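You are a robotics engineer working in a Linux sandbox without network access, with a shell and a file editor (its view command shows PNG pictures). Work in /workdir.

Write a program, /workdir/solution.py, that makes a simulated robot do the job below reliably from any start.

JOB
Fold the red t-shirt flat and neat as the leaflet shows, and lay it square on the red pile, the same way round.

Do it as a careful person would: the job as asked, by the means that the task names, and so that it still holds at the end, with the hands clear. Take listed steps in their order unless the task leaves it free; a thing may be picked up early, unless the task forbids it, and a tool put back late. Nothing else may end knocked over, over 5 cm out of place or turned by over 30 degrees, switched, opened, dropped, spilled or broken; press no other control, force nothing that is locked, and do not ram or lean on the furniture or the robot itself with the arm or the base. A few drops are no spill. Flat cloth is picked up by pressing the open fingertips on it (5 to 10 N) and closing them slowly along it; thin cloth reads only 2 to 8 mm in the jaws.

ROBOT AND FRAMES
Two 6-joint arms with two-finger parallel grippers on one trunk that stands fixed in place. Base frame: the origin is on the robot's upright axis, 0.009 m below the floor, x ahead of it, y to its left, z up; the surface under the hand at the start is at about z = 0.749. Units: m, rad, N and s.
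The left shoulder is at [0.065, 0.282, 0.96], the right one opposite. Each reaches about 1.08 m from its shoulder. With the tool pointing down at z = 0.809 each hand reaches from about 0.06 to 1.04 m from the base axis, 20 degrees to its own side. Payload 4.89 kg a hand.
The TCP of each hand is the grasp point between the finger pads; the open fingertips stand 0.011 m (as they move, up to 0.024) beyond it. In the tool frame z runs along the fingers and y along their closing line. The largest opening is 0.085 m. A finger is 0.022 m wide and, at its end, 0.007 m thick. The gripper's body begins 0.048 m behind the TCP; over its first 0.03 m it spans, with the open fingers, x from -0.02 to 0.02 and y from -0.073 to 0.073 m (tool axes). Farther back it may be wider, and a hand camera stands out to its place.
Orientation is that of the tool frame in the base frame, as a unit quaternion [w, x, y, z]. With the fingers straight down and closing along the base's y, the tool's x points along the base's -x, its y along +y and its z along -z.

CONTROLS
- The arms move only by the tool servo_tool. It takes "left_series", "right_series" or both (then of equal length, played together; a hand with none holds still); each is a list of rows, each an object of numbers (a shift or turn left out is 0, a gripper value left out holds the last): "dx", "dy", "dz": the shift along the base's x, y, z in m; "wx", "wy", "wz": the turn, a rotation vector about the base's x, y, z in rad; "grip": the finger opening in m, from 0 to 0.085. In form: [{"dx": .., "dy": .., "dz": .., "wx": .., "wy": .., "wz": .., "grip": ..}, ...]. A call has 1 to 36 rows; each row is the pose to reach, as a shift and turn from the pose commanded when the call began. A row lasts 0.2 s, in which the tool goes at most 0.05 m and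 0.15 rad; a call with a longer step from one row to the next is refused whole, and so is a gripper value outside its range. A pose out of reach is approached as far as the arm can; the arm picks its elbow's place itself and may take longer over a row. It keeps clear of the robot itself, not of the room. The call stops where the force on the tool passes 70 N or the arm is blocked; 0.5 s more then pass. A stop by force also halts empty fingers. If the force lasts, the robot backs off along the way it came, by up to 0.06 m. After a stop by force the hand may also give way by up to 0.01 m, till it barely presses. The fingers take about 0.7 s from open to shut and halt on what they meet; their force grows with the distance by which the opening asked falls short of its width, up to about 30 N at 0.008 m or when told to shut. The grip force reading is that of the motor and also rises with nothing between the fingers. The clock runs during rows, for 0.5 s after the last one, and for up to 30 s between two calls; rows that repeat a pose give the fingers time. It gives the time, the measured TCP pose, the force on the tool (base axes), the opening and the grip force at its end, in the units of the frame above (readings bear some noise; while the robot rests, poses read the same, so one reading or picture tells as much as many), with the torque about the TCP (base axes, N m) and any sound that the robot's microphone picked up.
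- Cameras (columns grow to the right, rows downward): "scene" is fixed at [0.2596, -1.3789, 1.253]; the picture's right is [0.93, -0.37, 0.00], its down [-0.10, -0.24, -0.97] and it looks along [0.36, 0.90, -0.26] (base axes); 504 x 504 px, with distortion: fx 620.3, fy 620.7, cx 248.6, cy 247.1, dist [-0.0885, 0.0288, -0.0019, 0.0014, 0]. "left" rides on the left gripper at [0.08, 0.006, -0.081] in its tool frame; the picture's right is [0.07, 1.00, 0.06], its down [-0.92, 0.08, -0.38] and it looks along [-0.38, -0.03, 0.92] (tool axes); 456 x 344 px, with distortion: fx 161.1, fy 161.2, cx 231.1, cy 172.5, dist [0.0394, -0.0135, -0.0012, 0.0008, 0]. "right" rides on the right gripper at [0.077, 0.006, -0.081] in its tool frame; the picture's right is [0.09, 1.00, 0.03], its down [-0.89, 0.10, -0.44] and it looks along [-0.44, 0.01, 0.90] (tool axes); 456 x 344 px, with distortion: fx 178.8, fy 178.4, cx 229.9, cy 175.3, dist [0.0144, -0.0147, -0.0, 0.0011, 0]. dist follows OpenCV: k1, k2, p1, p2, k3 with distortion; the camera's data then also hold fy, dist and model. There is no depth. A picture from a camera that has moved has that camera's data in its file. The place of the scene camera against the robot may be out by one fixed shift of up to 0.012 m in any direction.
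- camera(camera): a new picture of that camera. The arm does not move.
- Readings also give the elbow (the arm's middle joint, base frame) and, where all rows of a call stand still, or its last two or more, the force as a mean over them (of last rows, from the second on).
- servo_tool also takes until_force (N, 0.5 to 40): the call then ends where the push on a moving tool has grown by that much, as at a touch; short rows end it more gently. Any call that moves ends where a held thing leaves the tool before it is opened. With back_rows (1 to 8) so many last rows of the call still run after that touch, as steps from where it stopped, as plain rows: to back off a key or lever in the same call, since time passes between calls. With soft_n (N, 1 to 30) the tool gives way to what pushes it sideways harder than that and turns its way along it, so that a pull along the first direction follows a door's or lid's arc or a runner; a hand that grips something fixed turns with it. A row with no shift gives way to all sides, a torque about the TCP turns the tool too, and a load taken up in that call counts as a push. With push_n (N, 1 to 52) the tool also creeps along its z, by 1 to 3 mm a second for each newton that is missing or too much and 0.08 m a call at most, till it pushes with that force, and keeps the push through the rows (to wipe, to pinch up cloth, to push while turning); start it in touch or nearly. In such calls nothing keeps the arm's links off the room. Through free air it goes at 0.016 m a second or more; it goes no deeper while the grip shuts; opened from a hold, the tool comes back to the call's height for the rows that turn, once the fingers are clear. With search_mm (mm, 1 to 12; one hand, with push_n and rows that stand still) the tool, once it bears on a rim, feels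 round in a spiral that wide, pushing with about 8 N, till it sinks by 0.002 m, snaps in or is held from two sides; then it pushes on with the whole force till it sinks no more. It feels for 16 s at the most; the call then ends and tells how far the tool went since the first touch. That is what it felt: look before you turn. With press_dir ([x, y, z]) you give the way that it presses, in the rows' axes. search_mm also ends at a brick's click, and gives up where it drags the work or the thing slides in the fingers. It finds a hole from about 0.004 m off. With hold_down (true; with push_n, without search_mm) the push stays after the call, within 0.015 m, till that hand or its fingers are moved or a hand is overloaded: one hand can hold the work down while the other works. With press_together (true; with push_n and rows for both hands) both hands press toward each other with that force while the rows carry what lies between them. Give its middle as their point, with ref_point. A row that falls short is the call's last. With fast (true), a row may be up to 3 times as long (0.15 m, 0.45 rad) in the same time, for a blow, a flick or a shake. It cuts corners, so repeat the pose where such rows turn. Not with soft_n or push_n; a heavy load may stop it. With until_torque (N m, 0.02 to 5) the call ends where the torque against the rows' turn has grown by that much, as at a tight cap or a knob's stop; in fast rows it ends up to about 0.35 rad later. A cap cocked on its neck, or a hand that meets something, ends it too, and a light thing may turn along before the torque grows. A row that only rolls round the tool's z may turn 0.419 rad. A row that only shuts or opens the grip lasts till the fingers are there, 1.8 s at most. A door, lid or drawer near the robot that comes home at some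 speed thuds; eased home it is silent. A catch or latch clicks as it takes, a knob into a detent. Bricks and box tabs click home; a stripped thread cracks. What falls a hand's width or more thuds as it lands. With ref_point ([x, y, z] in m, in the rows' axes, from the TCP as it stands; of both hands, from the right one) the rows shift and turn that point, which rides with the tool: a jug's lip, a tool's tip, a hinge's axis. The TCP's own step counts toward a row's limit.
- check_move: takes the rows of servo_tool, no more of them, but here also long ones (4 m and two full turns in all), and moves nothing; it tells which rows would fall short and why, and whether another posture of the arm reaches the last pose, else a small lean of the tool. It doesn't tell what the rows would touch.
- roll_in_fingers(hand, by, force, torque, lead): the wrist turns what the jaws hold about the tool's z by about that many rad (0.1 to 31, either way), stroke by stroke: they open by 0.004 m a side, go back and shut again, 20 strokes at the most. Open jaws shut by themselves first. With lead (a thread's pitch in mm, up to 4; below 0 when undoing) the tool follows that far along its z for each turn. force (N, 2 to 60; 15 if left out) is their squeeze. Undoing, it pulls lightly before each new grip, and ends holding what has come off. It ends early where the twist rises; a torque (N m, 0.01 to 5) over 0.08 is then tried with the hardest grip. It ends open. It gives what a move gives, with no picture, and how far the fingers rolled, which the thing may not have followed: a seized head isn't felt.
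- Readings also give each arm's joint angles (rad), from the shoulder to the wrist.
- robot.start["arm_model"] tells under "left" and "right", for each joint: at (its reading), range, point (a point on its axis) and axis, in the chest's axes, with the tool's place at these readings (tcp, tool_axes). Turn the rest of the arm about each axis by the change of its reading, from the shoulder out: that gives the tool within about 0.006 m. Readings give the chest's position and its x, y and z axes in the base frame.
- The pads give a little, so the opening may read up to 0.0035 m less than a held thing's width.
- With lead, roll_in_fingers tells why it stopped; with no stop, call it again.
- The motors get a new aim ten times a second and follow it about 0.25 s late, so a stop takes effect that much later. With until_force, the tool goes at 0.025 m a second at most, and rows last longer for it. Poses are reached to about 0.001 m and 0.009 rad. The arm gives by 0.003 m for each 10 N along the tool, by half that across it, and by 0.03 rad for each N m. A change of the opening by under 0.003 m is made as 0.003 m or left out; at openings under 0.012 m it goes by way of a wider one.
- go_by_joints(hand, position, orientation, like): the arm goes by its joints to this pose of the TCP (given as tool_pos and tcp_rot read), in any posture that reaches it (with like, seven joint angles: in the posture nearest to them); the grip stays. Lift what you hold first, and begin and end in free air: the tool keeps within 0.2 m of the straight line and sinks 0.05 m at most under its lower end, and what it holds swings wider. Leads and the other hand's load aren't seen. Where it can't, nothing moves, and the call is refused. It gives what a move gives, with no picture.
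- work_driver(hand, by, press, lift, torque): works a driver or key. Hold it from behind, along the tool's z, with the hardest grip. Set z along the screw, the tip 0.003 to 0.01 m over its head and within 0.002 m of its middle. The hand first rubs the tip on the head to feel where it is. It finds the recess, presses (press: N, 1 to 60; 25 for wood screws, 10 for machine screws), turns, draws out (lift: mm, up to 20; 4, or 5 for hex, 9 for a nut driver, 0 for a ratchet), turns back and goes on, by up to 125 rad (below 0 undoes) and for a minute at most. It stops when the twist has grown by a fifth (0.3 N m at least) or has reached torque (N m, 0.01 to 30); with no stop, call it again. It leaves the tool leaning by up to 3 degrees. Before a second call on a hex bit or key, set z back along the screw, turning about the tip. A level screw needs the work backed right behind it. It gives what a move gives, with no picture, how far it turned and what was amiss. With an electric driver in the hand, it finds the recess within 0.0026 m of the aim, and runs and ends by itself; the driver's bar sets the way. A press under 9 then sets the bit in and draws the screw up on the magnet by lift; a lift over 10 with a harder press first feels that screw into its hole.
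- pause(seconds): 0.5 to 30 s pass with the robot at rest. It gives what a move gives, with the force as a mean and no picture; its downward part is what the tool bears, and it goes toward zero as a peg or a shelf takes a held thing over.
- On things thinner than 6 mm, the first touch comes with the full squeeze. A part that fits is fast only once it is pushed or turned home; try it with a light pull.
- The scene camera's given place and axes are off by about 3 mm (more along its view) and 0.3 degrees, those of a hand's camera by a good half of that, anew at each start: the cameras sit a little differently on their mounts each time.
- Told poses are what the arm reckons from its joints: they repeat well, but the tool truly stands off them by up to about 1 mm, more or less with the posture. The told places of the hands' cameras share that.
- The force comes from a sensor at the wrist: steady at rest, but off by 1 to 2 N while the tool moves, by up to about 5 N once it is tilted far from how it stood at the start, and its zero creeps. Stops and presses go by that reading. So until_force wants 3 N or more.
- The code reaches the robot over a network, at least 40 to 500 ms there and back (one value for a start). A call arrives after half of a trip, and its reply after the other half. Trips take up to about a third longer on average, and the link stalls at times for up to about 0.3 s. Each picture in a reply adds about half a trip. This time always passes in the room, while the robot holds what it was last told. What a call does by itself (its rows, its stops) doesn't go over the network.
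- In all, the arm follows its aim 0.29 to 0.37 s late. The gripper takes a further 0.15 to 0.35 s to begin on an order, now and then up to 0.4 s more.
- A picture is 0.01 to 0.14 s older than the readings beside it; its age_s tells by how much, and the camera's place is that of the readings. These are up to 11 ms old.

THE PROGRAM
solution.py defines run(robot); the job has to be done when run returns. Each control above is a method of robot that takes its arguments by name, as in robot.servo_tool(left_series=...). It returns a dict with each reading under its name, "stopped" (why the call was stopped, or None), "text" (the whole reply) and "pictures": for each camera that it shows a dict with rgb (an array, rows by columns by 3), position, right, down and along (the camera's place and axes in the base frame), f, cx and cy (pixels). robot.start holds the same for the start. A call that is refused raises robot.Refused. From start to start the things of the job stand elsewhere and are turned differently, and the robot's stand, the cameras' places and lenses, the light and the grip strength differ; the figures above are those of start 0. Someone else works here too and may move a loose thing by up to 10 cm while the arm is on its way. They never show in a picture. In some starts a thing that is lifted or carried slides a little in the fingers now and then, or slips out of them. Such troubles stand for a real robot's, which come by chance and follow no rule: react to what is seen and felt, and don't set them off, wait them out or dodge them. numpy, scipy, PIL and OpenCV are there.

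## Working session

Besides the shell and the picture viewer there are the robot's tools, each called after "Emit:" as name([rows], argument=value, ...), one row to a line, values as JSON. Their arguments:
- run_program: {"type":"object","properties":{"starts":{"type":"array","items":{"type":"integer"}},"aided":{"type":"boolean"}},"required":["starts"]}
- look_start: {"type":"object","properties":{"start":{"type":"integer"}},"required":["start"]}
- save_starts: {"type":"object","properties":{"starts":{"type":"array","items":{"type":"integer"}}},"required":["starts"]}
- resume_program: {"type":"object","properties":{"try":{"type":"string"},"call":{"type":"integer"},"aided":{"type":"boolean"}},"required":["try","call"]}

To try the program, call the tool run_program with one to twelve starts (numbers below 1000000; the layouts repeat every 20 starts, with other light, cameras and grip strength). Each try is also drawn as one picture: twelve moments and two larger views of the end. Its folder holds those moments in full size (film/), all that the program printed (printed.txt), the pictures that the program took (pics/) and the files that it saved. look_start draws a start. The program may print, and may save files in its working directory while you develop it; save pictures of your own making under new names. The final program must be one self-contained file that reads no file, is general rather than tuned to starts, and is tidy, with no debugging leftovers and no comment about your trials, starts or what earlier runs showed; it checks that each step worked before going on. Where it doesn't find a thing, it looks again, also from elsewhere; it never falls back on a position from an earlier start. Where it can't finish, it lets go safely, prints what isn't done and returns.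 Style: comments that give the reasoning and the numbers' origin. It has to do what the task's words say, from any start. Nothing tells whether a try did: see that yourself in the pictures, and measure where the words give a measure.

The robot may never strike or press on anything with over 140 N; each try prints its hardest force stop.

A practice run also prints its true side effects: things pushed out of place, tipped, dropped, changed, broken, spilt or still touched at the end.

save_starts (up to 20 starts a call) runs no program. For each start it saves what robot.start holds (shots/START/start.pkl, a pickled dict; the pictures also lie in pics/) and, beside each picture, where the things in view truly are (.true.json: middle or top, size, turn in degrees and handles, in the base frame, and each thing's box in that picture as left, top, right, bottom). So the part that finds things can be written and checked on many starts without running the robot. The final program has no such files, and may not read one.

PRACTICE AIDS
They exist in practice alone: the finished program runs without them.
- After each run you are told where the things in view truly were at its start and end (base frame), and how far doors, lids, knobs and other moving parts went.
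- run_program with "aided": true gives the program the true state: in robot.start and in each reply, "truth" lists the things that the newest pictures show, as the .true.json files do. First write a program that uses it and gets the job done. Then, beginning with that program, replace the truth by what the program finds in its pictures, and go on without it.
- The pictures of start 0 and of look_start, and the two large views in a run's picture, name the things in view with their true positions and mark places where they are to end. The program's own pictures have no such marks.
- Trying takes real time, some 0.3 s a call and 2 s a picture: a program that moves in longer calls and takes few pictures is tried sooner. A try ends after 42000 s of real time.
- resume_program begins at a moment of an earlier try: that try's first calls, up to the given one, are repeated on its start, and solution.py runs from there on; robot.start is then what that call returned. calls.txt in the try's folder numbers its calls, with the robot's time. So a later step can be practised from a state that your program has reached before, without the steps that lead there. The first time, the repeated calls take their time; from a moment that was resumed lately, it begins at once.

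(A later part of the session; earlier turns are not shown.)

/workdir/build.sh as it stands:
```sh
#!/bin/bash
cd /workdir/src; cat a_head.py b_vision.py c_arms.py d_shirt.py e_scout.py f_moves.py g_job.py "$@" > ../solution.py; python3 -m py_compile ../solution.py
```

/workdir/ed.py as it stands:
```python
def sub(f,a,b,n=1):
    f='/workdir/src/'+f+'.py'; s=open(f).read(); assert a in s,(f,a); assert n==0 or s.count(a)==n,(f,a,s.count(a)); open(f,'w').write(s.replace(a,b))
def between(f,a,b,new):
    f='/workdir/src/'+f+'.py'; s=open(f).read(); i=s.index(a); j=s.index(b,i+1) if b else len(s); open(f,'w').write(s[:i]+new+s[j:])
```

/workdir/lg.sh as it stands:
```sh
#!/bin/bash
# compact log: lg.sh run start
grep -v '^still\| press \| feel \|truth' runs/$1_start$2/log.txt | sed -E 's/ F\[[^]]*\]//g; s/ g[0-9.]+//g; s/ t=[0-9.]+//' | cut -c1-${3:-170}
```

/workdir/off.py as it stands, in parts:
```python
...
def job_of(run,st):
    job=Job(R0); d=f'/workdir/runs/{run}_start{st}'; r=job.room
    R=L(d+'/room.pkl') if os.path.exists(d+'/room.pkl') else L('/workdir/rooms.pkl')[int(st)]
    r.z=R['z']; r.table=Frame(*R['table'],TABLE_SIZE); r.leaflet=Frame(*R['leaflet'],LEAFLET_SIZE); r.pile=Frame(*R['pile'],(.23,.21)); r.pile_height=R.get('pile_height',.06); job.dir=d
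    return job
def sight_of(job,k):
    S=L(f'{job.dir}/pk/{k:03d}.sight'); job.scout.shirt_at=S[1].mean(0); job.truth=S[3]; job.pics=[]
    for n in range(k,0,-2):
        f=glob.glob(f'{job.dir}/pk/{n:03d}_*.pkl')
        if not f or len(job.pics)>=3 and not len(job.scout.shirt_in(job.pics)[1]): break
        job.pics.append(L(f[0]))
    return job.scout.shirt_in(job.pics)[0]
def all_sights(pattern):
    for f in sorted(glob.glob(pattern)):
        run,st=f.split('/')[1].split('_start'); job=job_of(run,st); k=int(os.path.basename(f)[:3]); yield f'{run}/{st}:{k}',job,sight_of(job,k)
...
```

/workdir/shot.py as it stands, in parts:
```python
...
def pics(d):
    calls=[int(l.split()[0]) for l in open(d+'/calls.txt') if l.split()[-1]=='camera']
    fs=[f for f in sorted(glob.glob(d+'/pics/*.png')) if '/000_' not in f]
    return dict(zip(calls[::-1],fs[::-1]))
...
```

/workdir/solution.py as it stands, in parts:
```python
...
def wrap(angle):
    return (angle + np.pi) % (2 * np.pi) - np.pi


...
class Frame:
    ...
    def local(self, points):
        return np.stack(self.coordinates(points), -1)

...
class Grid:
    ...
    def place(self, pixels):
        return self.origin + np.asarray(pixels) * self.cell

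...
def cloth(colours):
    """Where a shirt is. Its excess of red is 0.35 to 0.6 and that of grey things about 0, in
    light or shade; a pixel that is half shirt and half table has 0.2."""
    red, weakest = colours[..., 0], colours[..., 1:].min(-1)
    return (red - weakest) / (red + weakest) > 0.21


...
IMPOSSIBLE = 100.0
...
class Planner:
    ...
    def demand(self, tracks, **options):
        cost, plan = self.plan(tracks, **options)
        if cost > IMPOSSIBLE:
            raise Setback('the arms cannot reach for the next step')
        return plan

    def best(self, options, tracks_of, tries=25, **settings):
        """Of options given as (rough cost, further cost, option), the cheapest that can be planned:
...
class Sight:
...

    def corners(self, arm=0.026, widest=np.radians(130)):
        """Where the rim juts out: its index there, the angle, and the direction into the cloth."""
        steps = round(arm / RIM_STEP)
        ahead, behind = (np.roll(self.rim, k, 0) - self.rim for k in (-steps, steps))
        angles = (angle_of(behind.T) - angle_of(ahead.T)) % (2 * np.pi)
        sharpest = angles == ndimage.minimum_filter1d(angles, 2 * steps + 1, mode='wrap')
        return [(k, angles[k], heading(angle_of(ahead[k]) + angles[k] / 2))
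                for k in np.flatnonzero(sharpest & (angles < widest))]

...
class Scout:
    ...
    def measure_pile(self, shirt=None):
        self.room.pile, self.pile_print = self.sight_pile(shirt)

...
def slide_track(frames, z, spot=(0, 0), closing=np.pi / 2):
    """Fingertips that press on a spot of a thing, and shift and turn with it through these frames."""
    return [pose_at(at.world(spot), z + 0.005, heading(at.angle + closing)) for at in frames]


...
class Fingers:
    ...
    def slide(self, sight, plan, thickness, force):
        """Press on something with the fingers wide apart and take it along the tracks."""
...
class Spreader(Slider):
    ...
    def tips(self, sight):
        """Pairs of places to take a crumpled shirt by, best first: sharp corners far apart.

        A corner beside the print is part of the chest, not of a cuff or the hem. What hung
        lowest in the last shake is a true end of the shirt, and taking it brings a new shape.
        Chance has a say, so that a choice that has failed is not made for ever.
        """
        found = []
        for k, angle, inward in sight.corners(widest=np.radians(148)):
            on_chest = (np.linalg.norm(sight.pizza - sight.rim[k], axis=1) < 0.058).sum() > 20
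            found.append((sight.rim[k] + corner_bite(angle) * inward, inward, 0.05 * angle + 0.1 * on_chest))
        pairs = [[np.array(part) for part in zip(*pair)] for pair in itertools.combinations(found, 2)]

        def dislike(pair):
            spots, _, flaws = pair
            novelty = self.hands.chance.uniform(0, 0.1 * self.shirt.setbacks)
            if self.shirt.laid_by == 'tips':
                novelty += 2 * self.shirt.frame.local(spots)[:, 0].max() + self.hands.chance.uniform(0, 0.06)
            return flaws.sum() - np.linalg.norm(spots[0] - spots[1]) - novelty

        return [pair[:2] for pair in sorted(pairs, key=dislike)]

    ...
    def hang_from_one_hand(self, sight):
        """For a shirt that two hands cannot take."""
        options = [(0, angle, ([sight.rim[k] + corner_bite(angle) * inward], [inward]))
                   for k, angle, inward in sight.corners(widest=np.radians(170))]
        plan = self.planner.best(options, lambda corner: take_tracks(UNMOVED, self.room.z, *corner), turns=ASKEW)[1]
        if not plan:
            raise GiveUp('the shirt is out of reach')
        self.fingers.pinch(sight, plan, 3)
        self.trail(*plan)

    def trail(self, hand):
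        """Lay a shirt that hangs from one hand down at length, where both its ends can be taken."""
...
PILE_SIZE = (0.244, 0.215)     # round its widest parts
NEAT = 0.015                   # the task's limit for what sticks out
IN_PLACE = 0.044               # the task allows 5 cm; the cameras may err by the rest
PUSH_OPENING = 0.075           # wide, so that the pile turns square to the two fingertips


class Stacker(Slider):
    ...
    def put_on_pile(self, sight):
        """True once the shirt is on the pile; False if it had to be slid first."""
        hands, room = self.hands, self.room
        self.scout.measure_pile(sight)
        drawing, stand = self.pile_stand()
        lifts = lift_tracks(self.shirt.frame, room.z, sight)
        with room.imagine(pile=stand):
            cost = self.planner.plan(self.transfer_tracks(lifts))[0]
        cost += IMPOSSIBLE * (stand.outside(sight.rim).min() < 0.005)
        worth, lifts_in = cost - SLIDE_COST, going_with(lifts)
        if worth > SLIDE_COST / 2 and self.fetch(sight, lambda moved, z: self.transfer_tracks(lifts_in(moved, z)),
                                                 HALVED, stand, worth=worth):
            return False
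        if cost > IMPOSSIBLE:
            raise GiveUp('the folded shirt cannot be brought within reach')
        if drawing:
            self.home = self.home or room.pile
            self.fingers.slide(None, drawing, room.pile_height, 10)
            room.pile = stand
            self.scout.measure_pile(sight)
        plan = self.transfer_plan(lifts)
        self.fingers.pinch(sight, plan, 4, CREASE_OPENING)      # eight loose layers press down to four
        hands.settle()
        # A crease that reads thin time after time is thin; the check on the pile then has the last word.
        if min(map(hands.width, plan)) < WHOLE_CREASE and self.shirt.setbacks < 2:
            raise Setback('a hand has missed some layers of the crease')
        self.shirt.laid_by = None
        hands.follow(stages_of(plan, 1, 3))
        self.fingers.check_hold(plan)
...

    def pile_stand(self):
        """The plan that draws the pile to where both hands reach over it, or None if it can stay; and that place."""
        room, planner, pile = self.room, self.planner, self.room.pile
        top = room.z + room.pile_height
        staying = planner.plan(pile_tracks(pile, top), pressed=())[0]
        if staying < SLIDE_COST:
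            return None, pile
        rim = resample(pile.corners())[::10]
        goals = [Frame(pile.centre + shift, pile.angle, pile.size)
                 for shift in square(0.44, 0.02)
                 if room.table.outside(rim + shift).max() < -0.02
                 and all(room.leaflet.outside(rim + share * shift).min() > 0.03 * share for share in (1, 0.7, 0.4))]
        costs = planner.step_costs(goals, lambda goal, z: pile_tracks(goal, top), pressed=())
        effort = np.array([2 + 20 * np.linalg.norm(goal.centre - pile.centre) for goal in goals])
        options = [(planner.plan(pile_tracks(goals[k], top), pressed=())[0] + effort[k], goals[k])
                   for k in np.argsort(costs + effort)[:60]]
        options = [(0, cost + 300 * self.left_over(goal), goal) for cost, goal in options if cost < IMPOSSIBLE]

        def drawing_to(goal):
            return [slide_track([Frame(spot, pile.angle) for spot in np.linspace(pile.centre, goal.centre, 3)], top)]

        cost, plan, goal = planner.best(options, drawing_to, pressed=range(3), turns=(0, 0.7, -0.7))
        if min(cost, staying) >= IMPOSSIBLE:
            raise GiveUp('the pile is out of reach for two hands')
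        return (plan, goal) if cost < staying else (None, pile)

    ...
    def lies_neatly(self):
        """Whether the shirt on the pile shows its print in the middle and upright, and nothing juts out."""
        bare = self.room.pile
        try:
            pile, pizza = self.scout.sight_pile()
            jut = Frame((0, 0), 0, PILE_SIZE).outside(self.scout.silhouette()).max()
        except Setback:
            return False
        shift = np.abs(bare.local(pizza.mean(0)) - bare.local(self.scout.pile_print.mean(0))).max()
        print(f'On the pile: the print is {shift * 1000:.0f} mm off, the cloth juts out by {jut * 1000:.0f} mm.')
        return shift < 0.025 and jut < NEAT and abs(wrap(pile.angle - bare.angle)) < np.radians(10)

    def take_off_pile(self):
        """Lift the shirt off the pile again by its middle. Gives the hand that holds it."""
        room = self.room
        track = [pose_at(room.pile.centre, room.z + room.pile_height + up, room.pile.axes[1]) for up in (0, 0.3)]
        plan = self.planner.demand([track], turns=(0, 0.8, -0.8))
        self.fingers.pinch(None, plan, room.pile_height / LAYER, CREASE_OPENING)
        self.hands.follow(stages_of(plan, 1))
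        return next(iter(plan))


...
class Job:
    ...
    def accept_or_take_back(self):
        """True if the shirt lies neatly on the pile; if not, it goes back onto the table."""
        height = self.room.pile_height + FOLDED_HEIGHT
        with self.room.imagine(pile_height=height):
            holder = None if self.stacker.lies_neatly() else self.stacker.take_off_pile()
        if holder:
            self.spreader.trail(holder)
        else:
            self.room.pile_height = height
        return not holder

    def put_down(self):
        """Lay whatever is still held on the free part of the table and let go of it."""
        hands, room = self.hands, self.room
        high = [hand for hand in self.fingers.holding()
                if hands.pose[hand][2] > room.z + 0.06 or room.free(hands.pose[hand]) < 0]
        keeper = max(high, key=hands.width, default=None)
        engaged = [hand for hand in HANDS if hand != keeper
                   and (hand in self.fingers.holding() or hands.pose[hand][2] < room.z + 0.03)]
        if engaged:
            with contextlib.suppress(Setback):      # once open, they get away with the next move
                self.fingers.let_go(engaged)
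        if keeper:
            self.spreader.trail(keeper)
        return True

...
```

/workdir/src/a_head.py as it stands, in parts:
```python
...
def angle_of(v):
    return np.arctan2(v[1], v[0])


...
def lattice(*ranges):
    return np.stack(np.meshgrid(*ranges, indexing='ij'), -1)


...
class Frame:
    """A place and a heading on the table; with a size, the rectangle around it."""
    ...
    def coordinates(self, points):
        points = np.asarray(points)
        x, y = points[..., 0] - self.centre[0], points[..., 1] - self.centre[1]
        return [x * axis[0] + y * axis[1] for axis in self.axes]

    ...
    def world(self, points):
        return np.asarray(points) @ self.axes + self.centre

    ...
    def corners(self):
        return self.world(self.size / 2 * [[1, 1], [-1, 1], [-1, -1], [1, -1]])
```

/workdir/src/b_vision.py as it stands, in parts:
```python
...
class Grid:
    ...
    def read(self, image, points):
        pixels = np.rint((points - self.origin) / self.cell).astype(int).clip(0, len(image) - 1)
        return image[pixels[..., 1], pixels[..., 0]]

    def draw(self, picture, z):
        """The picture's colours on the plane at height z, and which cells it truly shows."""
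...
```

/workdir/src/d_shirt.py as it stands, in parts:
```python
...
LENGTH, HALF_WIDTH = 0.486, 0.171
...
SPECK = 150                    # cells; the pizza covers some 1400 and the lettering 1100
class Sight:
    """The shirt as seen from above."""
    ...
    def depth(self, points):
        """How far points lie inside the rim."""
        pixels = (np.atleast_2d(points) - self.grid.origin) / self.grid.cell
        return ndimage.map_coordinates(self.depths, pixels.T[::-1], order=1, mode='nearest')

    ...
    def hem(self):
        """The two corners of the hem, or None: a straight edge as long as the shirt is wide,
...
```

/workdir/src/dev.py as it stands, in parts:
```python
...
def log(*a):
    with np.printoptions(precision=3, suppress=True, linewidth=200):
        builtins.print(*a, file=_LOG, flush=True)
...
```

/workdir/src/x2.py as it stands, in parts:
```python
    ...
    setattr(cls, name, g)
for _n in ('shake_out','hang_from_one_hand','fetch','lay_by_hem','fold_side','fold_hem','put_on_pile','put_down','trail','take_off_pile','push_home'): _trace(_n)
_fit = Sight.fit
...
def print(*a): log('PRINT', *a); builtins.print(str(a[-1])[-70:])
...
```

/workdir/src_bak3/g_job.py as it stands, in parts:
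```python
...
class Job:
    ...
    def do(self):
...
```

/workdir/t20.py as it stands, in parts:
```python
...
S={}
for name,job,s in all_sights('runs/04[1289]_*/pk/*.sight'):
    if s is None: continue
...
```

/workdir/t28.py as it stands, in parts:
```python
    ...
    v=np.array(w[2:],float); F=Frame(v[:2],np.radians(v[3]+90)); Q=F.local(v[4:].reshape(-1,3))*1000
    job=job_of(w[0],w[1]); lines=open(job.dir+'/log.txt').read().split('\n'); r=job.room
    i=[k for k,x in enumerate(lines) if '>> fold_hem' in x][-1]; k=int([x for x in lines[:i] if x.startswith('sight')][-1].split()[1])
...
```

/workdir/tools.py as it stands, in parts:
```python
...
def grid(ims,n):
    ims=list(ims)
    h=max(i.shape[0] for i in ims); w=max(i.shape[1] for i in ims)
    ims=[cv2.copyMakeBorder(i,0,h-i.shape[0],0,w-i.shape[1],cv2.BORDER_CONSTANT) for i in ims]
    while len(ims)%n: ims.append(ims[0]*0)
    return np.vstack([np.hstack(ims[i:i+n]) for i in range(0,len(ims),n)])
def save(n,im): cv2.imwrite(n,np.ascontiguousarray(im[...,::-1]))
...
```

View /workdir/v/a.png

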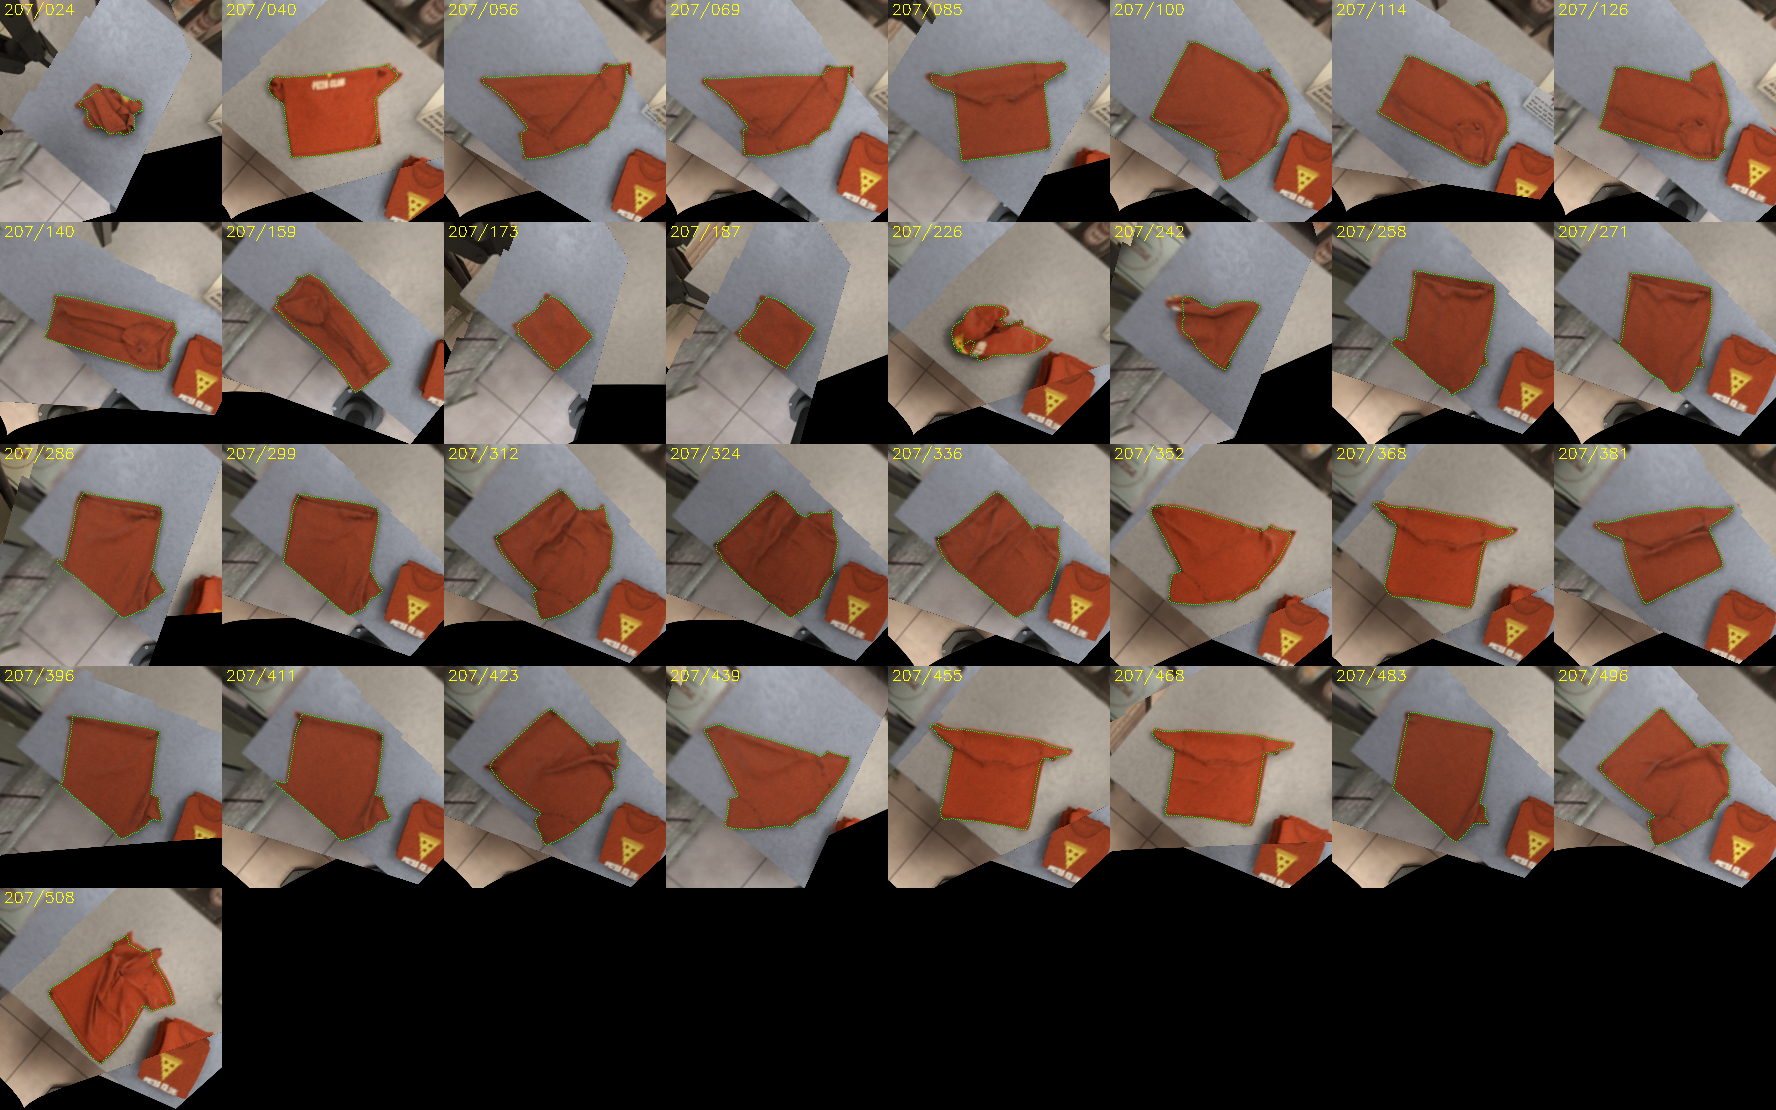

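```bash
cd /workdir && cat > t29.py <<'E'
from off import *
def why(self):
    body = lattice(np.linspace(-0.13, 0.13, 27), np.linspace(0.03, 0.14, 12)).reshape(-1, 2); out=[]
    for (first, *_), (second, *_) in itertools.permutations(self.corners(0.04), 2):
        rim = np.roll(self.rim, -first, 0); last = (second - first) % len(rim)
        edge = Frame(rim[0], angle_of(rim[last] - rim[0])); along, inward = edge.coordinates(rim)
        beyond = inward.max() - np.median(edge.coordinates(self.pizza)[1]) if len(self.pizza) > SPECK else 0
        if last+90<len(rim):
            width = along[last]; sides = np.r_[along[-45:], along[last:last + 45] - width]
            f=np.array([abs(width - 2 * HALF_WIDTH + 0.015) / 0.05, np.abs(inward[:last]).max() / 0.04,np.abs(sides).max() / 0.04, 0.06 / max(min(inward[-45], inward[last + 45]), 1e-3)])
            if f.max()<1.5 and beyond<.185: out.append((round(width,3),f,*[round((self.depth(edge.world(body*[k,1] + (width / 2, 0))) > 0).mean(),3) for k in (1,width/.327)]))
    return out
for name,job,s in all_sights('runs/050_*/pk/*.sight'):
    for o in why(s):
        if o[1].max()>.7 or o[2]<1: print(name,s.hem() is not None,*o)
E
python3 t29.py; python3 - <<'E'
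import pickle,numpy as np
S=pickle.load(open('/workdir/S.pkl','rb'))
print([(k,round(v['w'],3).item(),round(v['fill'],3).item()) for k,v in S.items() if 'hem' in v and (v['fill']<1 or v['w']<.3)])
E
python3 sights.py 8 0.42 0.0038 'runs/050_start307/pk/*.sight'
```

```text
050/207:69 False 0.323 [0.088 1.479 1.113 0.797] 0.852 0.852
050/207:85 True 0.341 [0.287 1.398 0.592 0.743] 0.926 0.929
050/207:226 False 0.254 [1.468 0.637 1.45  1.02 ] 0.676 0.719
050/207:242 False 0.278 [0.98  0.153 0.687 0.734] 0.873 0.938
050/207:258 True 0.281 [0.919 1.096 0.971 0.845] 0.969 0.96
050/207:258 True 0.305 [0.444 0.31  0.743 0.878] 0.991 1.0
050/207:271 True 0.276 [1.029 0.21  1.142 0.783] 1.0 1.0
050/207:271 True 0.279 [0.967 0.159 0.993 0.787] 1.0 1.0
050/207:286 True 0.285 [0.847 0.651 0.689 0.711] 1.0 1.0
050/207:286 True 0.326 [0.03  0.12  1.103 0.816] 1.0 1.0
050/207:286 True 0.317 [0.195 1.157 1.395 0.874] 0.966 0.963
050/207:299 True 0.262 [1.308 0.328 1.023 0.762] 1.0 1.0
050/207:299 True 0.322 [0.101 0.122 1.064 0.768] 1.0 1.0
050/207:299 True 0.308 [0.372 1.08  1.395 0.896] 0.975 0.969
050/207:312 True 0.352 [0.508 0.942 0.538 0.703] 0.991 0.991
050/207:324 True 0.393 [1.312 0.648 0.416 0.682] 1.0 1.0
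050/207:336 True 0.271 [1.121 1.233 1.169 0.801] 0.969 0.963
050/207:336 True 0.285 [0.833 0.154 0.722 0.72 ] 1.0 1.0
050/207:381 True 0.357 [0.6   1.247 0.847 0.75 ] 0.951 0.944
050/207:396 True 0.264 [1.267 0.225 1.13  0.781] 1.0 1.0
050/207:396 True 0.308 [0.376 0.078 0.931 0.769] 1.0 1.0
050/207:396 True 0.334 [0.148 0.937 0.781 0.802] 0.985 0.988
050/207:411 True 0.284 [0.862 0.925 0.738 0.715] 0.988 0.988
050/207:411 True 0.326 [0.013 0.105 1.178 0.863] 1.0 1.0
050/207:411 True 0.318 [0.184 1.173 0.998 0.785] 0.972 0.969
050/207:423 True 0.287 [0.793 1.425 0.992 0.778] 0.938 0.935
050/207:423 True 0.366 [0.783 1.305 0.506 0.691] 0.963 0.963
050/207:483 True 0.292 [0.701 0.115 1.035 0.767] 1.0 1.0
050/207:483 True 0.319 [0.156 0.133 0.946 0.754] 1.0 1.0
050/207:483 True 0.354 [0.541 0.806 0.853 0.82 ] 0.997 0.997
050/207:508 True 0.367 [0.809 0.218 0.306 0.73 ] 1.0 1.0
050/207:508 True 0.314 [0.267 1.039 0.549 0.714] 0.954 0.96
050/219:55 True 0.316 [0.218 0.142 0.442 0.709] 1.0 1.0
050/219:55 True 0.4 [1.46  0.517 0.41  0.689] 1.0 1.0
050/219:69 True 0.253 [1.48  0.128 0.169 0.68 ] 1.0 1.0
050/219:69 True 0.312 [0.3   0.312 0.337 0.709] 0.994 0.994
050/219:82 False 0.261 [1.325 0.066 0.244 0.677] 1.0 1.0
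050/219:82 False 0.327 [0.    1.429 0.48  0.699] 1.0 1.0
050/219:95 False 0.261 [1.327 0.064 0.282 0.678] 1.0 1.0
050/219:95 False 0.325 [0.042 1.349 0.45  0.694] 1.0 1.0
050/227:48 True 0.298 [0.571 0.962 0.629 0.76 ] 0.978 0.975
050/227:48 True 0.281 [0.913 1.353 1.226 0.824] 0.926 0.926
050/227:67 True 0.398 [1.415 0.814 0.538 0.694] 0.991 0.994
050/227:87 True 0.258 [1.373 0.18  0.163 0.677] 0.994 1.0
050/227:87 True 0.322 [0.103 0.301 0.311 0.686] 0.994 1.0
050/307:55 True 0.391 [1.281 1.354 0.716 0.709] 0.929 0.941
050/307:69 True 0.301 [0.519 0.357 0.255 0.697] 0.994 1.0
050/307:190 True 0.314 [0.264 0.761 0.414 0.69 ] 0.991 0.997
050/307:314 False 0.37 [0.855 1.083 0.492 0.733] 0.907 0.914
050/307:314 False 0.323 [0.079 1.207 1.497 0.91 ] 0.944 0.948
050/307:314 False 0.401 [1.477 0.794 1.375 0.987] 1.0 0.932
050/307:330 True 0.33 [0.066 1.416 1.189 0.806] 0.938 0.932
050/307:345 True 0.341 [0.273 1.333 1.108 0.771] 0.938 0.935
050/307:360 False 0.398 [1.412 1.028 0.553 0.698] 0.975 0.978
050/415:56 True 0.378 [1.025 1.438 0.606 0.698] 0.907 0.923
050/415:70 False 0.38 [1.063 1.469 0.686 0.706] 0.901 0.92
050/415:70 False 0.366 [0.787 1.365 0.621 0.707] 0.985 0.96
050/415:83 False 0.367 [0.79  1.324 0.821 0.728] 0.96 0.938
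050/507:40 True 0.328 [0.025 0.344 0.434 0.715] 1.0 1.0
050/507:55 True 0.362 [0.709 1.251 0.766 0.744] 0.941 0.951
050/507:55 True 0.351 [0.481 1.404 1.078 0.795] 0.932 0.941
050/507:69 False 0.365 [0.767 1.376 0.712 0.742] 0.92 0.932
050/615:56 True 0.401 [1.476 0.583 0.623 0.718] 1.0 1.0
050/615:70 True 0.399 [1.436 0.583 0.673 0.722] 1.0 1.0
050/615:70 True 0.295 [0.637 0.73  0.381 0.684] 0.988 1.0
050/615:83 False 0.303 [0.473 1.186 0.138 0.696] 1.0 1.0
050/627:55 True 0.384 [1.135 0.966 0.581 0.696] 0.978 0.981
050/627:55 True 0.39 [1.255 0.505 0.72  0.742] 1.0 1.0
050/627:69 True 0.391 [1.277 0.978 0.57  0.698] 0.975 0.978
050/627:69 True 0.342 [0.294 0.229 0.418 0.687] 0.991 0.988
050/638:56 True 0.375 [0.957 1.486 0.735 0.725] 0.914 0.92
050/638:70 False 0.361 [0.688 1.145 0.81  0.726] 0.954 0.938
050/643:40 True 0.268 [1.19  1.07  0.815 0.777] 0.963 0.963
050/643:40 True 0.305 [0.441 1.07  0.71  0.712] 0.96 0.981
050/643:57 True 0.396 [1.374 0.734 0.957 0.75 ] 1.0 1.0
050/643:71 True 0.385 [1.163 0.81  0.964 0.759] 0.997 0.997
050/643:71 True 0.282 [0.907 0.784 0.859 0.804] 1.0 1.0
050/644:40 True 0.301 [0.512 1.242 0.59  0.701] 0.978 0.997
050/644:40 True 0.305 [0.441 1.234 0.677 0.704] 0.972 0.988
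050/644:69 False 0.255 [1.448 0.144 0.174 0.673] 0.997 1.0
050/645:55 True 0.382 [1.095 1.248 0.661 0.713] 0.951 0.96
050/645:69 False 0.385 [1.168 1.257 0.648 0.709] 0.951 0.957
050/645:69 False 0.357 [0.592 1.447 0.471 0.691] 0.994 0.981
[('041/419:69', 0.306, 0.975), ('041/607:69', 0.284, 0.985), ('042/207:40', 0.293, 0.966), ('042/207:174', 0.297, 0.809), ('042/207:190', 0.289, 0.769), ('042/415:40', 0.299, 0.873), ('042/415:156', 0.341, 0.981), ('042/612:231', 0.3, 0.969), ('042/615:40', 0.294, 1.0), ('042/615:56', 0.296, 1.0), ('042/615:71', 0.299, 1.0), ('042/615:85', 0.321, 0.981), ('042/615:128', 0.317, 0.935), ('042/615:160', 0.284, 0.978), ('048/620:69', 0.317, 0.988), ('048/627:206', 0.291, 1.0), ('048/638:82', 0.285, 0.985), ('048/638:94', 0.302, 0.985), ('049/18:84', 0.308, 0.975), ('049/207:40', 0.281, 0.932), ('049/207:209', 0.313, 0.966), ('049/219:85', 0.296, 0.954), ('049/219:94', 0.301, 0.954), ('049/219:103', 0.298, 0.954), ('049/219:112', 0.297, 0.957), ('049/219:121', 0.3, 0.954), ('049/219:130', 0.3, 0.951), ('049/219:212', 0.316, 0.988), ('049/219:256', 0.306, 0.988), ('049/227:42', 0.278, 0.929), ('049/307:69', 0.373, 0.969), ('049/415:175', 0.351, 0.981), ('049/507:56', 0.292, 1.0), ('049/507:254', 0.284, 0.892), ('049/615:40', 0.286, 0.867), ('049/615:107', 0.348, 0.963), ('049/627:69', 0.336, 0.978), ('049/627:84', 0.289, 0.988), ('049/627:100', 0.288, 1.0), ('049/627:116', 0.305, 0.972), ('049/627:132', 0.322, 0.994), ('049/638:75', 0.3, 0.985), ('049/638:241', 0.35, 0.917)]
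```

View /workdir/v/a.png

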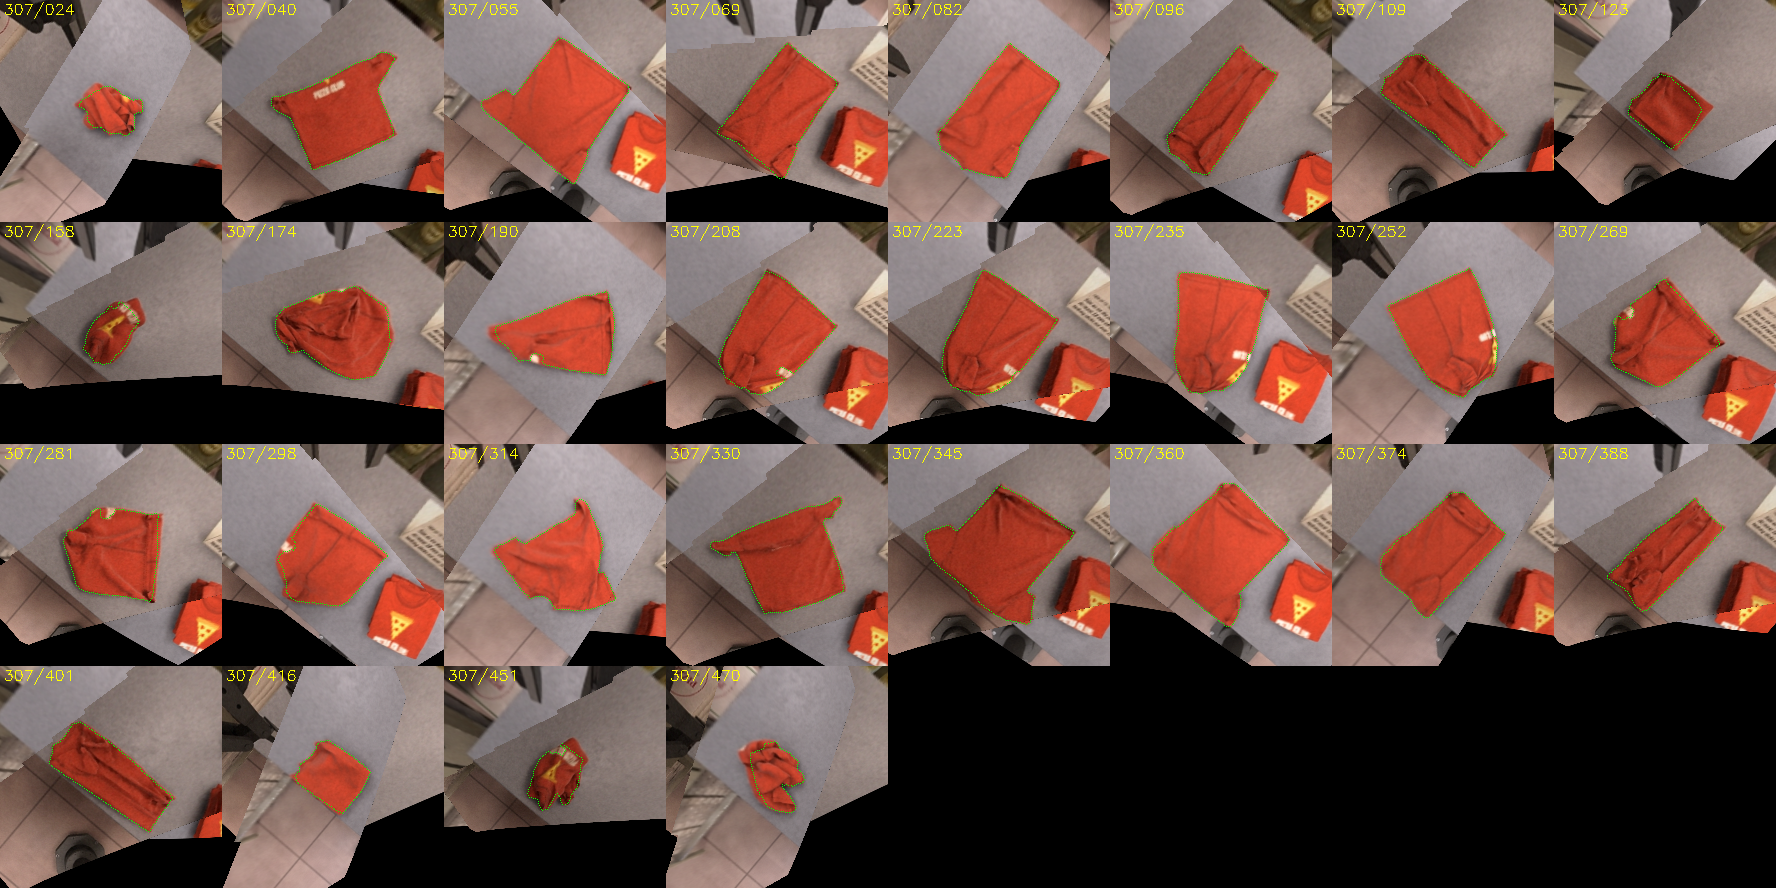

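```bash
cd /workdir && cat > t30.py <<'E'
from off import *
job=job_of('050','207'); ims=[]
for k in (40,368,455):
    s=sight_of(job,k); print(k,s.hem(),len(s.pizza),len(s.letters),[(s.rim[c[0]],round(np.degrees(c[1]))) for c in s.corners(.04)])
    for p in job.pics[:3]:
        im=s.grid.draw(p,job.room.z+.004)[0].astype('u1').copy(); q=np.rint((s.pizza-s.grid.origin)/s.grid.cell).astype(int)
        if p is job.pics[0]: im[q[:,1],q[:,0]]=(0,255,0)
        ims.append(im[100:500,100:500])
tools.save('v/a.png',tools.grid(ims,3))
E
python3 t30.py; ./lg.sh 050 207 130 | sed -n 1,14p
```

```text
40 None 194 1066 [(array([ 1.084, -0.384]), 126), (array([1.034, 0.045]), 120), (array([ 0.732, -0.024]), 99), (array([ 1.044, -0.428]), 96)]
368 None 0 0 [(array([ 1.023, -0.309]), 57), (array([1.127, 0.216]), 49), (array([ 0.728, -0.142]), 113)]
455 [[ 0.777  0.183]
 [ 0.732 -0.133]] 0 0 [(array([1.128, 0.224]), 49), (array([0.777, 0.183]), 101), (array([ 0.732, -0.133]), 110), (array([ 1.027, -0.297]), 49)]
pile 18 [ 0.594 -0.5  ] -24.1 [0.226 0.209] 0.0611 []
sight 24 [ 0.92  -0.132] 0.0285
>> shake_out cpu=9
#30 [371 +2.8] pinch l:[0.933 -0.037 0.778] w0.0042 r:[0.862 -0.198 0.776] w0.003 
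#31 [533 +3.0] lift l:[0.488 -0.047 1.289] w0.0042 r:[0.518 -0.375 1.289] w0.003 
#32 [682 +3.6] shake_out l:[0.483 0.015 1.292] w0.0042 r:[0.524 -0.436 1.292] w0.0034 row 15 (left hand): the force on the tool ch
#33 [851 +4.8] shake_out l:[0.992 0.056 0.785] w0.0042 r:[1.036 -0.376 0.789] w0.003 
#34 [911 +2.4] let_go l:[0.969 0.069 0.902] w0.03 r:[1.022 -0.377 0.911] w0.0304 
sight 40 [ 0.911 -0.177] 0.1163
>> shake_out cpu=14
#46 [1047 +2.8] pinch l:[0.751 -0.042 0.775] w0.0023 r:[1.041 -0.402 0.776] w0.0027 
#47 [1129 +3.2] lift l:[0.483 0.009 1.29] w0.0023 r:[0.524 -0.43 1.29] w0.0027 
#48 [1191 +3.3] shake_out l:[0.479 0.067 1.294] w0.0023 r:[0.53 -0.49 1.294] w0.0027 
#49 [1301 +5.0] shake_out l:[0.991 0.109 0.787] w0.0023 r:[1.038 -0.415 0.783] w0.0027 
```

View /workdir/v/a.png

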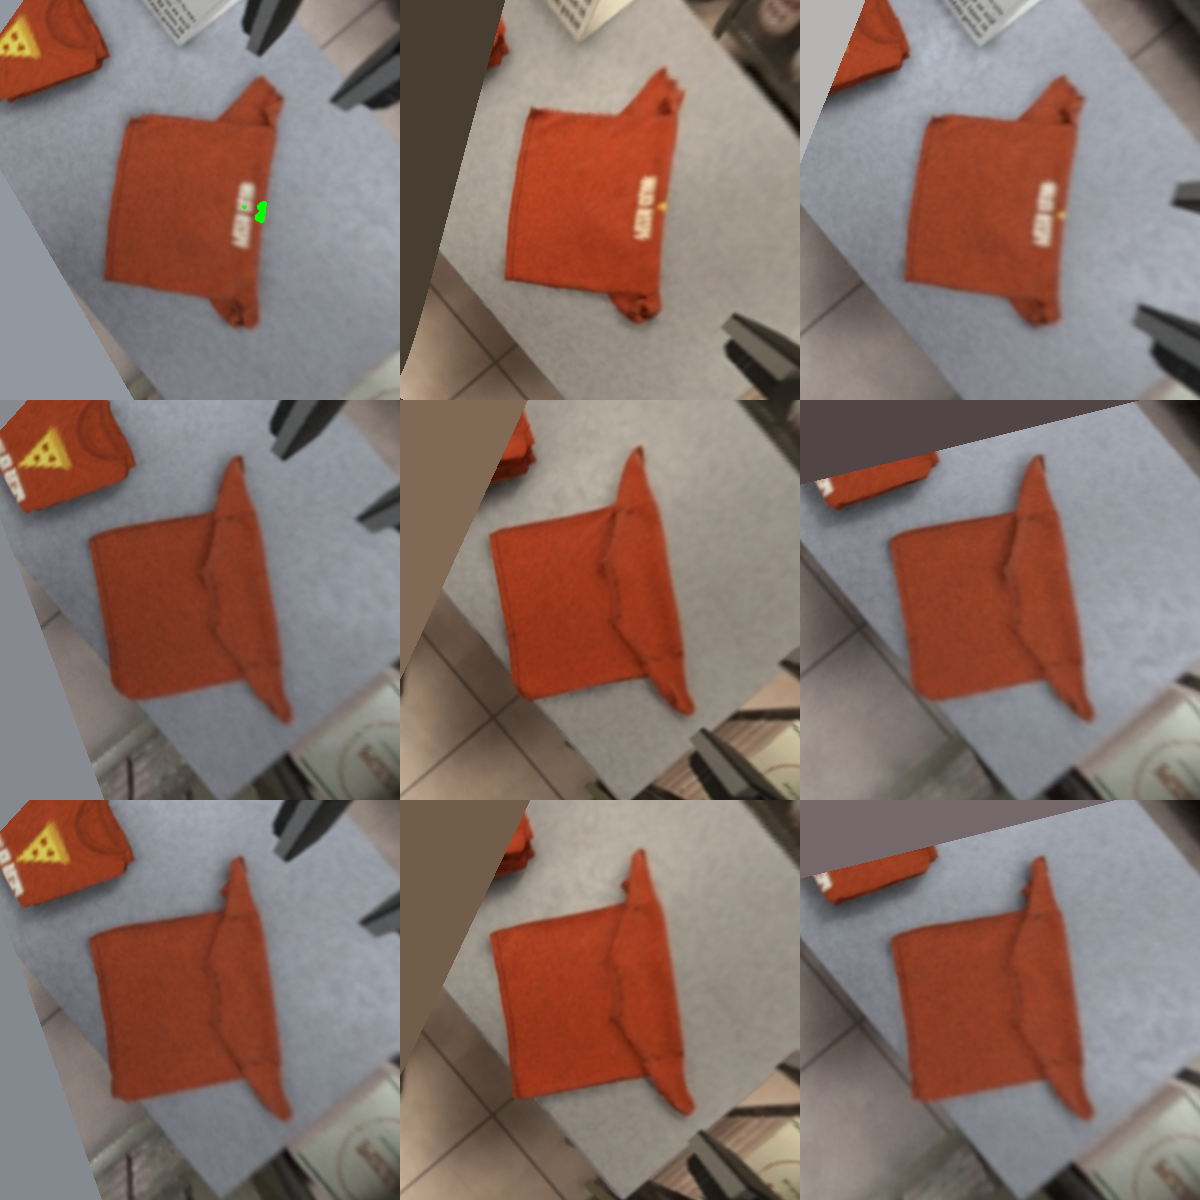

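```bash
cd /workdir && cat > t31.py <<'E'
from off import *
orig=Sight.corners; ims=[]; n=0
for name,job,s in itertools.chain(all_sights('runs/04[1289]_*/pk/*.sight'),all_sights('runs/050_*/pk/*.sight')):
    if s is None: continue
    k=name.split(':')[1]; lines=open(job.dir+'/log.txt').read().split('\n'); i=[j for j,x in enumerate(lines) if x.startswith(f'sight {k} ')][0]
    nxt=[x for x in lines[i:] if x.startswith('>>')]
    if not nxt or nxt[0].split()[1] not in('shake_out','lay_by_hem'): continue
    n+=1; H=[]
    for arm,w in ((.04,130),(.04,142),(.06,130)):
        Sight.corners=lambda self,*a:orig(self,arm,np.radians(w)); H.append(s.hem())
    if all((h is None)==(H[0] is None) and (h is None or np.abs(h-H[0]).max()<.02) for h in H): continue
    p=min(job.pics,key=lambda p:-(s.grid.draw(p,job.room.z)[1]&s.mask).sum()); im=s.grid.draw(p,job.room.z+.004)[0].astype('u1').copy()
    for h,c,r in zip(H,((255,255,0),(0,255,0),(0,0,255)),(3,7,11)):
        if h is not None:
            for q in np.rint((h-s.grid.origin)/s.grid.cell).astype(int): cv2.circle(im,tuple(q),r,c,2)
    im=im[130:470,130:470].copy(); cv2.putText(im,name,(3,14),0,.5,(255,255,0)); ims.append(im)
print(n,len(ims)); tools.save('v/a.png',tools.grid(ims,5))
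E
python3 t31.py
```

```text
281 7
```

View /workdir/v/a.png

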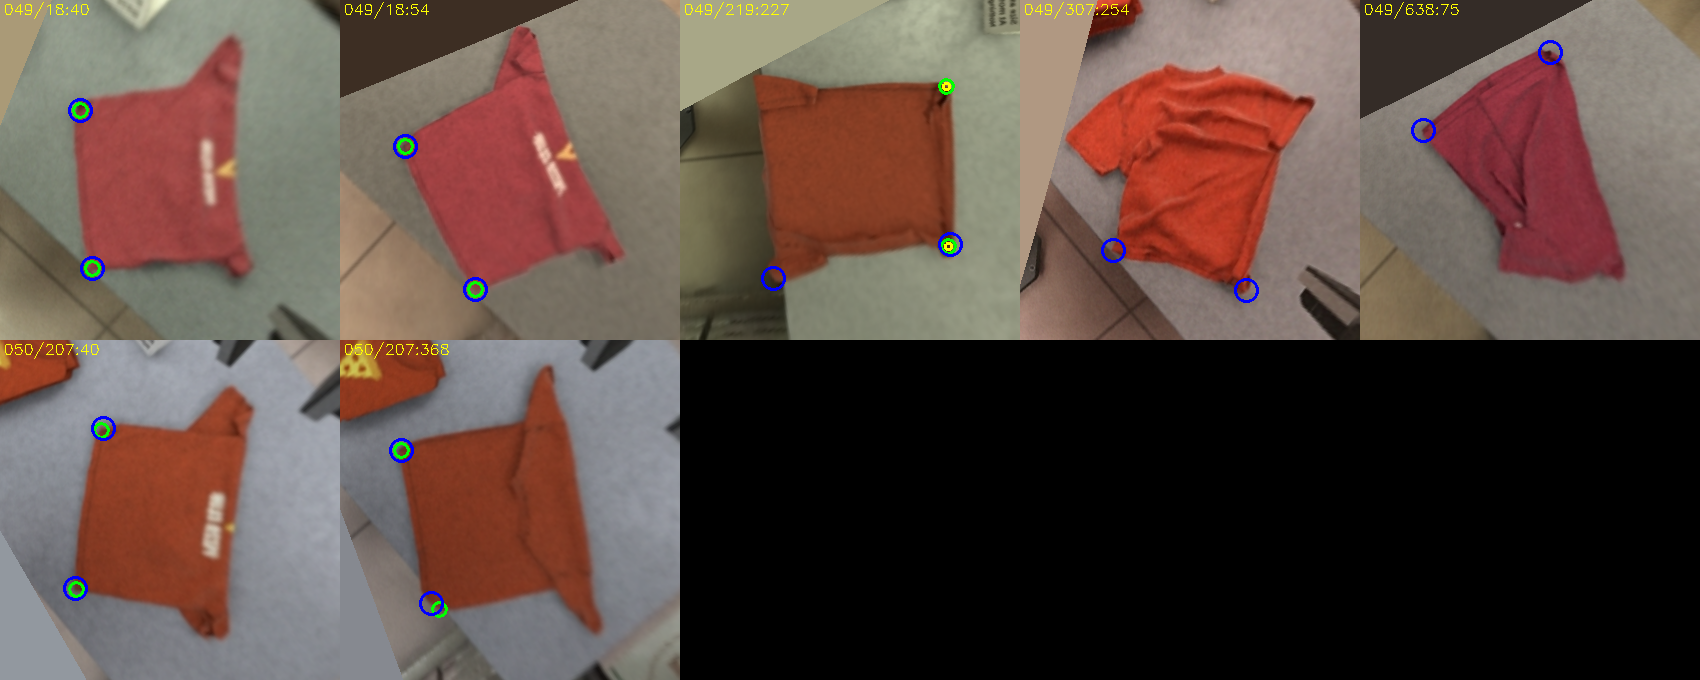

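```bash
cd /workdir && cat > e5.py <<'E'
from ed import *
sub('d_shirt','''    def corners(self, arm=0.026, widest=np.radians(130)):
        """Where the rim juts out: its index there, the angle, and the direction into the cloth."""''','''    def corners(self, degrees, arm=0.026):
        """Where the rim juts out with less than this angle: its index there, the angle, and the
        direction into the cloth."""''')
sub('d_shirt','(angles < widest)','(angles < np.radians(degrees))')
sub('d_shirt','self.corners(0.04)','self.corners(142, 0.04)')
sub('g_job','sight.corners(widest=np.radians(148))','sight.corners(148)')
sub('g_job','sight.corners(widest=np.radians(170))','sight.corners(170)')
between('g_job','''        shift = np.abs(bare.local(pizza''','''    def take_off_pile''','''        along, across = np.abs(bare.local(pizza.mean(0)) - bare.local(self.scout.pile_print.mean(0)))
        print(f'On the pile: the print is {across * 1000:.0f} mm off the middle, '
              f'the cloth juts out by {max(jut, 0) * 1000:.0f} mm.')
        # The print also shifts along with the last crease, which leaves the edges where they belong.
        return (across < SQUARE and along < SQUARE + 0.008 and jut < NEAT
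                and abs(wrap(pile.angle - bare.angle)) < np.radians(10))

''')
sub('g_job','''NEAT = 0.015                   # the task's limit for what sticks out
''','''SQUARE, NEAT = 0.025, 0.015    # the task's limits for the shirt's place, and for what sticks out
''')
sub('g_job','''        drawing, stand = self.pile_stand()
''','''        stand = self.pile_stand()
''')
sub('g_job','''        if drawing:
            self.home = self.home or room.pile
            self.fingers.slide(None, drawing, room.pile_height, 10)
            room.pile = stand
            self.scout.measure_pile(sight)
''','''        if stand is not room.pile:
            self.draw_pile(stand, sight)
''')
sub('g_job','''    def pile_stand(self):
        """The plan that draws the pile to where both hands reach over it, or None if it can stay; and that place."""
''','''    def drawing_tracks(self, goal):
        room, pile = self.room, self.room.pile
        frames = [Frame(spot, pile.angle) for spot in np.linspace(pile.centre, goal.centre, 3)]
        return [slide_track(frames, room.z + room.pile_height)]

    def draw_pile(self, goal, sight=None):
        """Press on the bare pile and slide it to another place."""
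        room = self.room
        plan = self.planner.demand(self.drawing_tracks(goal), **DRAWING)
        self.home = self.home or room.pile
        self.fingers.slide(None, plan, room.pile_height, 10)
        room.pile = goal
        self.scout.measure_pile(sight)

    def pile_stand(self):
        """Where the pile should stand so that both hands reach over it: where it is, if that will do."""
''')
sub('g_job','''            return None, pile
''','''            return pile
''')
between('g_job','''
        def drawing_to(goal):''','''        if min(cost, staying) >= IMPOSSIBLE''','''        cost, _, goal = planner.best(options, self.drawing_tracks, **DRAWING)
''')
sub('g_job','return (plan, goal) if cost < staying else (None, pile)','return goal if cost < staying else pile')
sub('g_job','''PUSH_OPENING = 0.075           # wide, so that the pile turns square to the two fingertips
''','''PUSH_OPENING = 0.075           # wide, so that the pile turns square to the two fingertips
DRAWING = dict(pressed=range(3), turns=(0, 0.7, -0.7))
''')
between('g_job','''        if holder:
            self.spreader.trail(holder)''','''    def put_down''','''        if not holder:
            self.room.pile_height = height
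            return True
        self.spreader.trail(holder)
        if self.stacker.home:
            self.stacker.draw_pile(self.stacker.home)       # spreading the shirt needs that room
        return False

''')
E
python3 e5.py; ./build.sh; awk 'length>120{print FILENAME": "FNR": "length}' solution.py; wc solution.py; ./lg.sh 050 207 230 | grep -B6 -A6 'Trying'; ./lg.sh 050 307 230 | grep -B6 -A8 'Trying'
```

```text
solution.py: 1205: 122
solution.py: 1808: 121
  2179  13760 113929 solution.py
fit [0.486 0.367] 0.078 [ 0.706 -0.154] 268.7
fit [0.486 0.207] 0.011 [ 0.745 -0.152] 255.3
>> fold_hem cpu=66
#148 [3623 +5.7] slide l:[0.668 -0.148 0.766] w0.0863 r:[0.834 -0.005 0.764] w0.0863 
>> SLID [ 0.745 -0.152] 255.0 [ 0.765 -0.056] 411.0
#149 [3663 +1.8] go l:[0.668 -0.149 0.783] w0.0851 r:[0.834 -0.004 0.815] w0.0851 row 6 (left hand): the held thing left the tool; the commanded p
PRINT Trying again: stopped in row 6 (left hand): the held thing left the tool; the commanded pose is now the measured one
>> put_down cpu=74
#153 [3666 +2.1] let_go l:[0.65 -0.141 0.863] w0.0851 
sight 159 [ 0.761 -0.053] 0.0865
fit [0.486 0.367] 0.096 [0.719 0.005] 397.3
fit [0.486 0.367] 0.096 [ 0.755 -0.051] 401.8
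fit [0.486 0.207] 0.02 [ 0.758 -0.051] 401.4
#444 [9866 +4.2] trail r:[0.91 0.157 0.785] w0.0048 
#445 [9916 +3.6] let_go r:[0.887 0.145 0.896] w0.0297 
sight 451 [0.894 0.113] 0.0326
>> shake_out cpu=457
#457 [10001 +2.7] pinch l:[0.991 0.086 0.774] w0.0067 r:[0.79 0.145 0.772] w0.0031 
#458 [10093 +6.6] lift l:[0.571 0.166 1.286] w0.0064 r:[0.515 -0.164 1.284] w0.0 row 28 (right hand): the held thing left the tool; the commanded
PRINT Trying again: stopped in row 28 (right hand): the held thing left the tool; the commanded pose is now the measured one
>> put_down cpu=462
>> trail cpu=462
#463 [10240 +4.4] trail l:[0.939 0.193 0.784] w0.0056 
#464 [10261 +2.0] let_go l:[0.935 0.206 0.905] w0.0305 
sight 470 [0.9  0.12] 0.0355
PRINT Not done: folding the shirt and laying it on the pile (time).
>> put_down cpu=463
```

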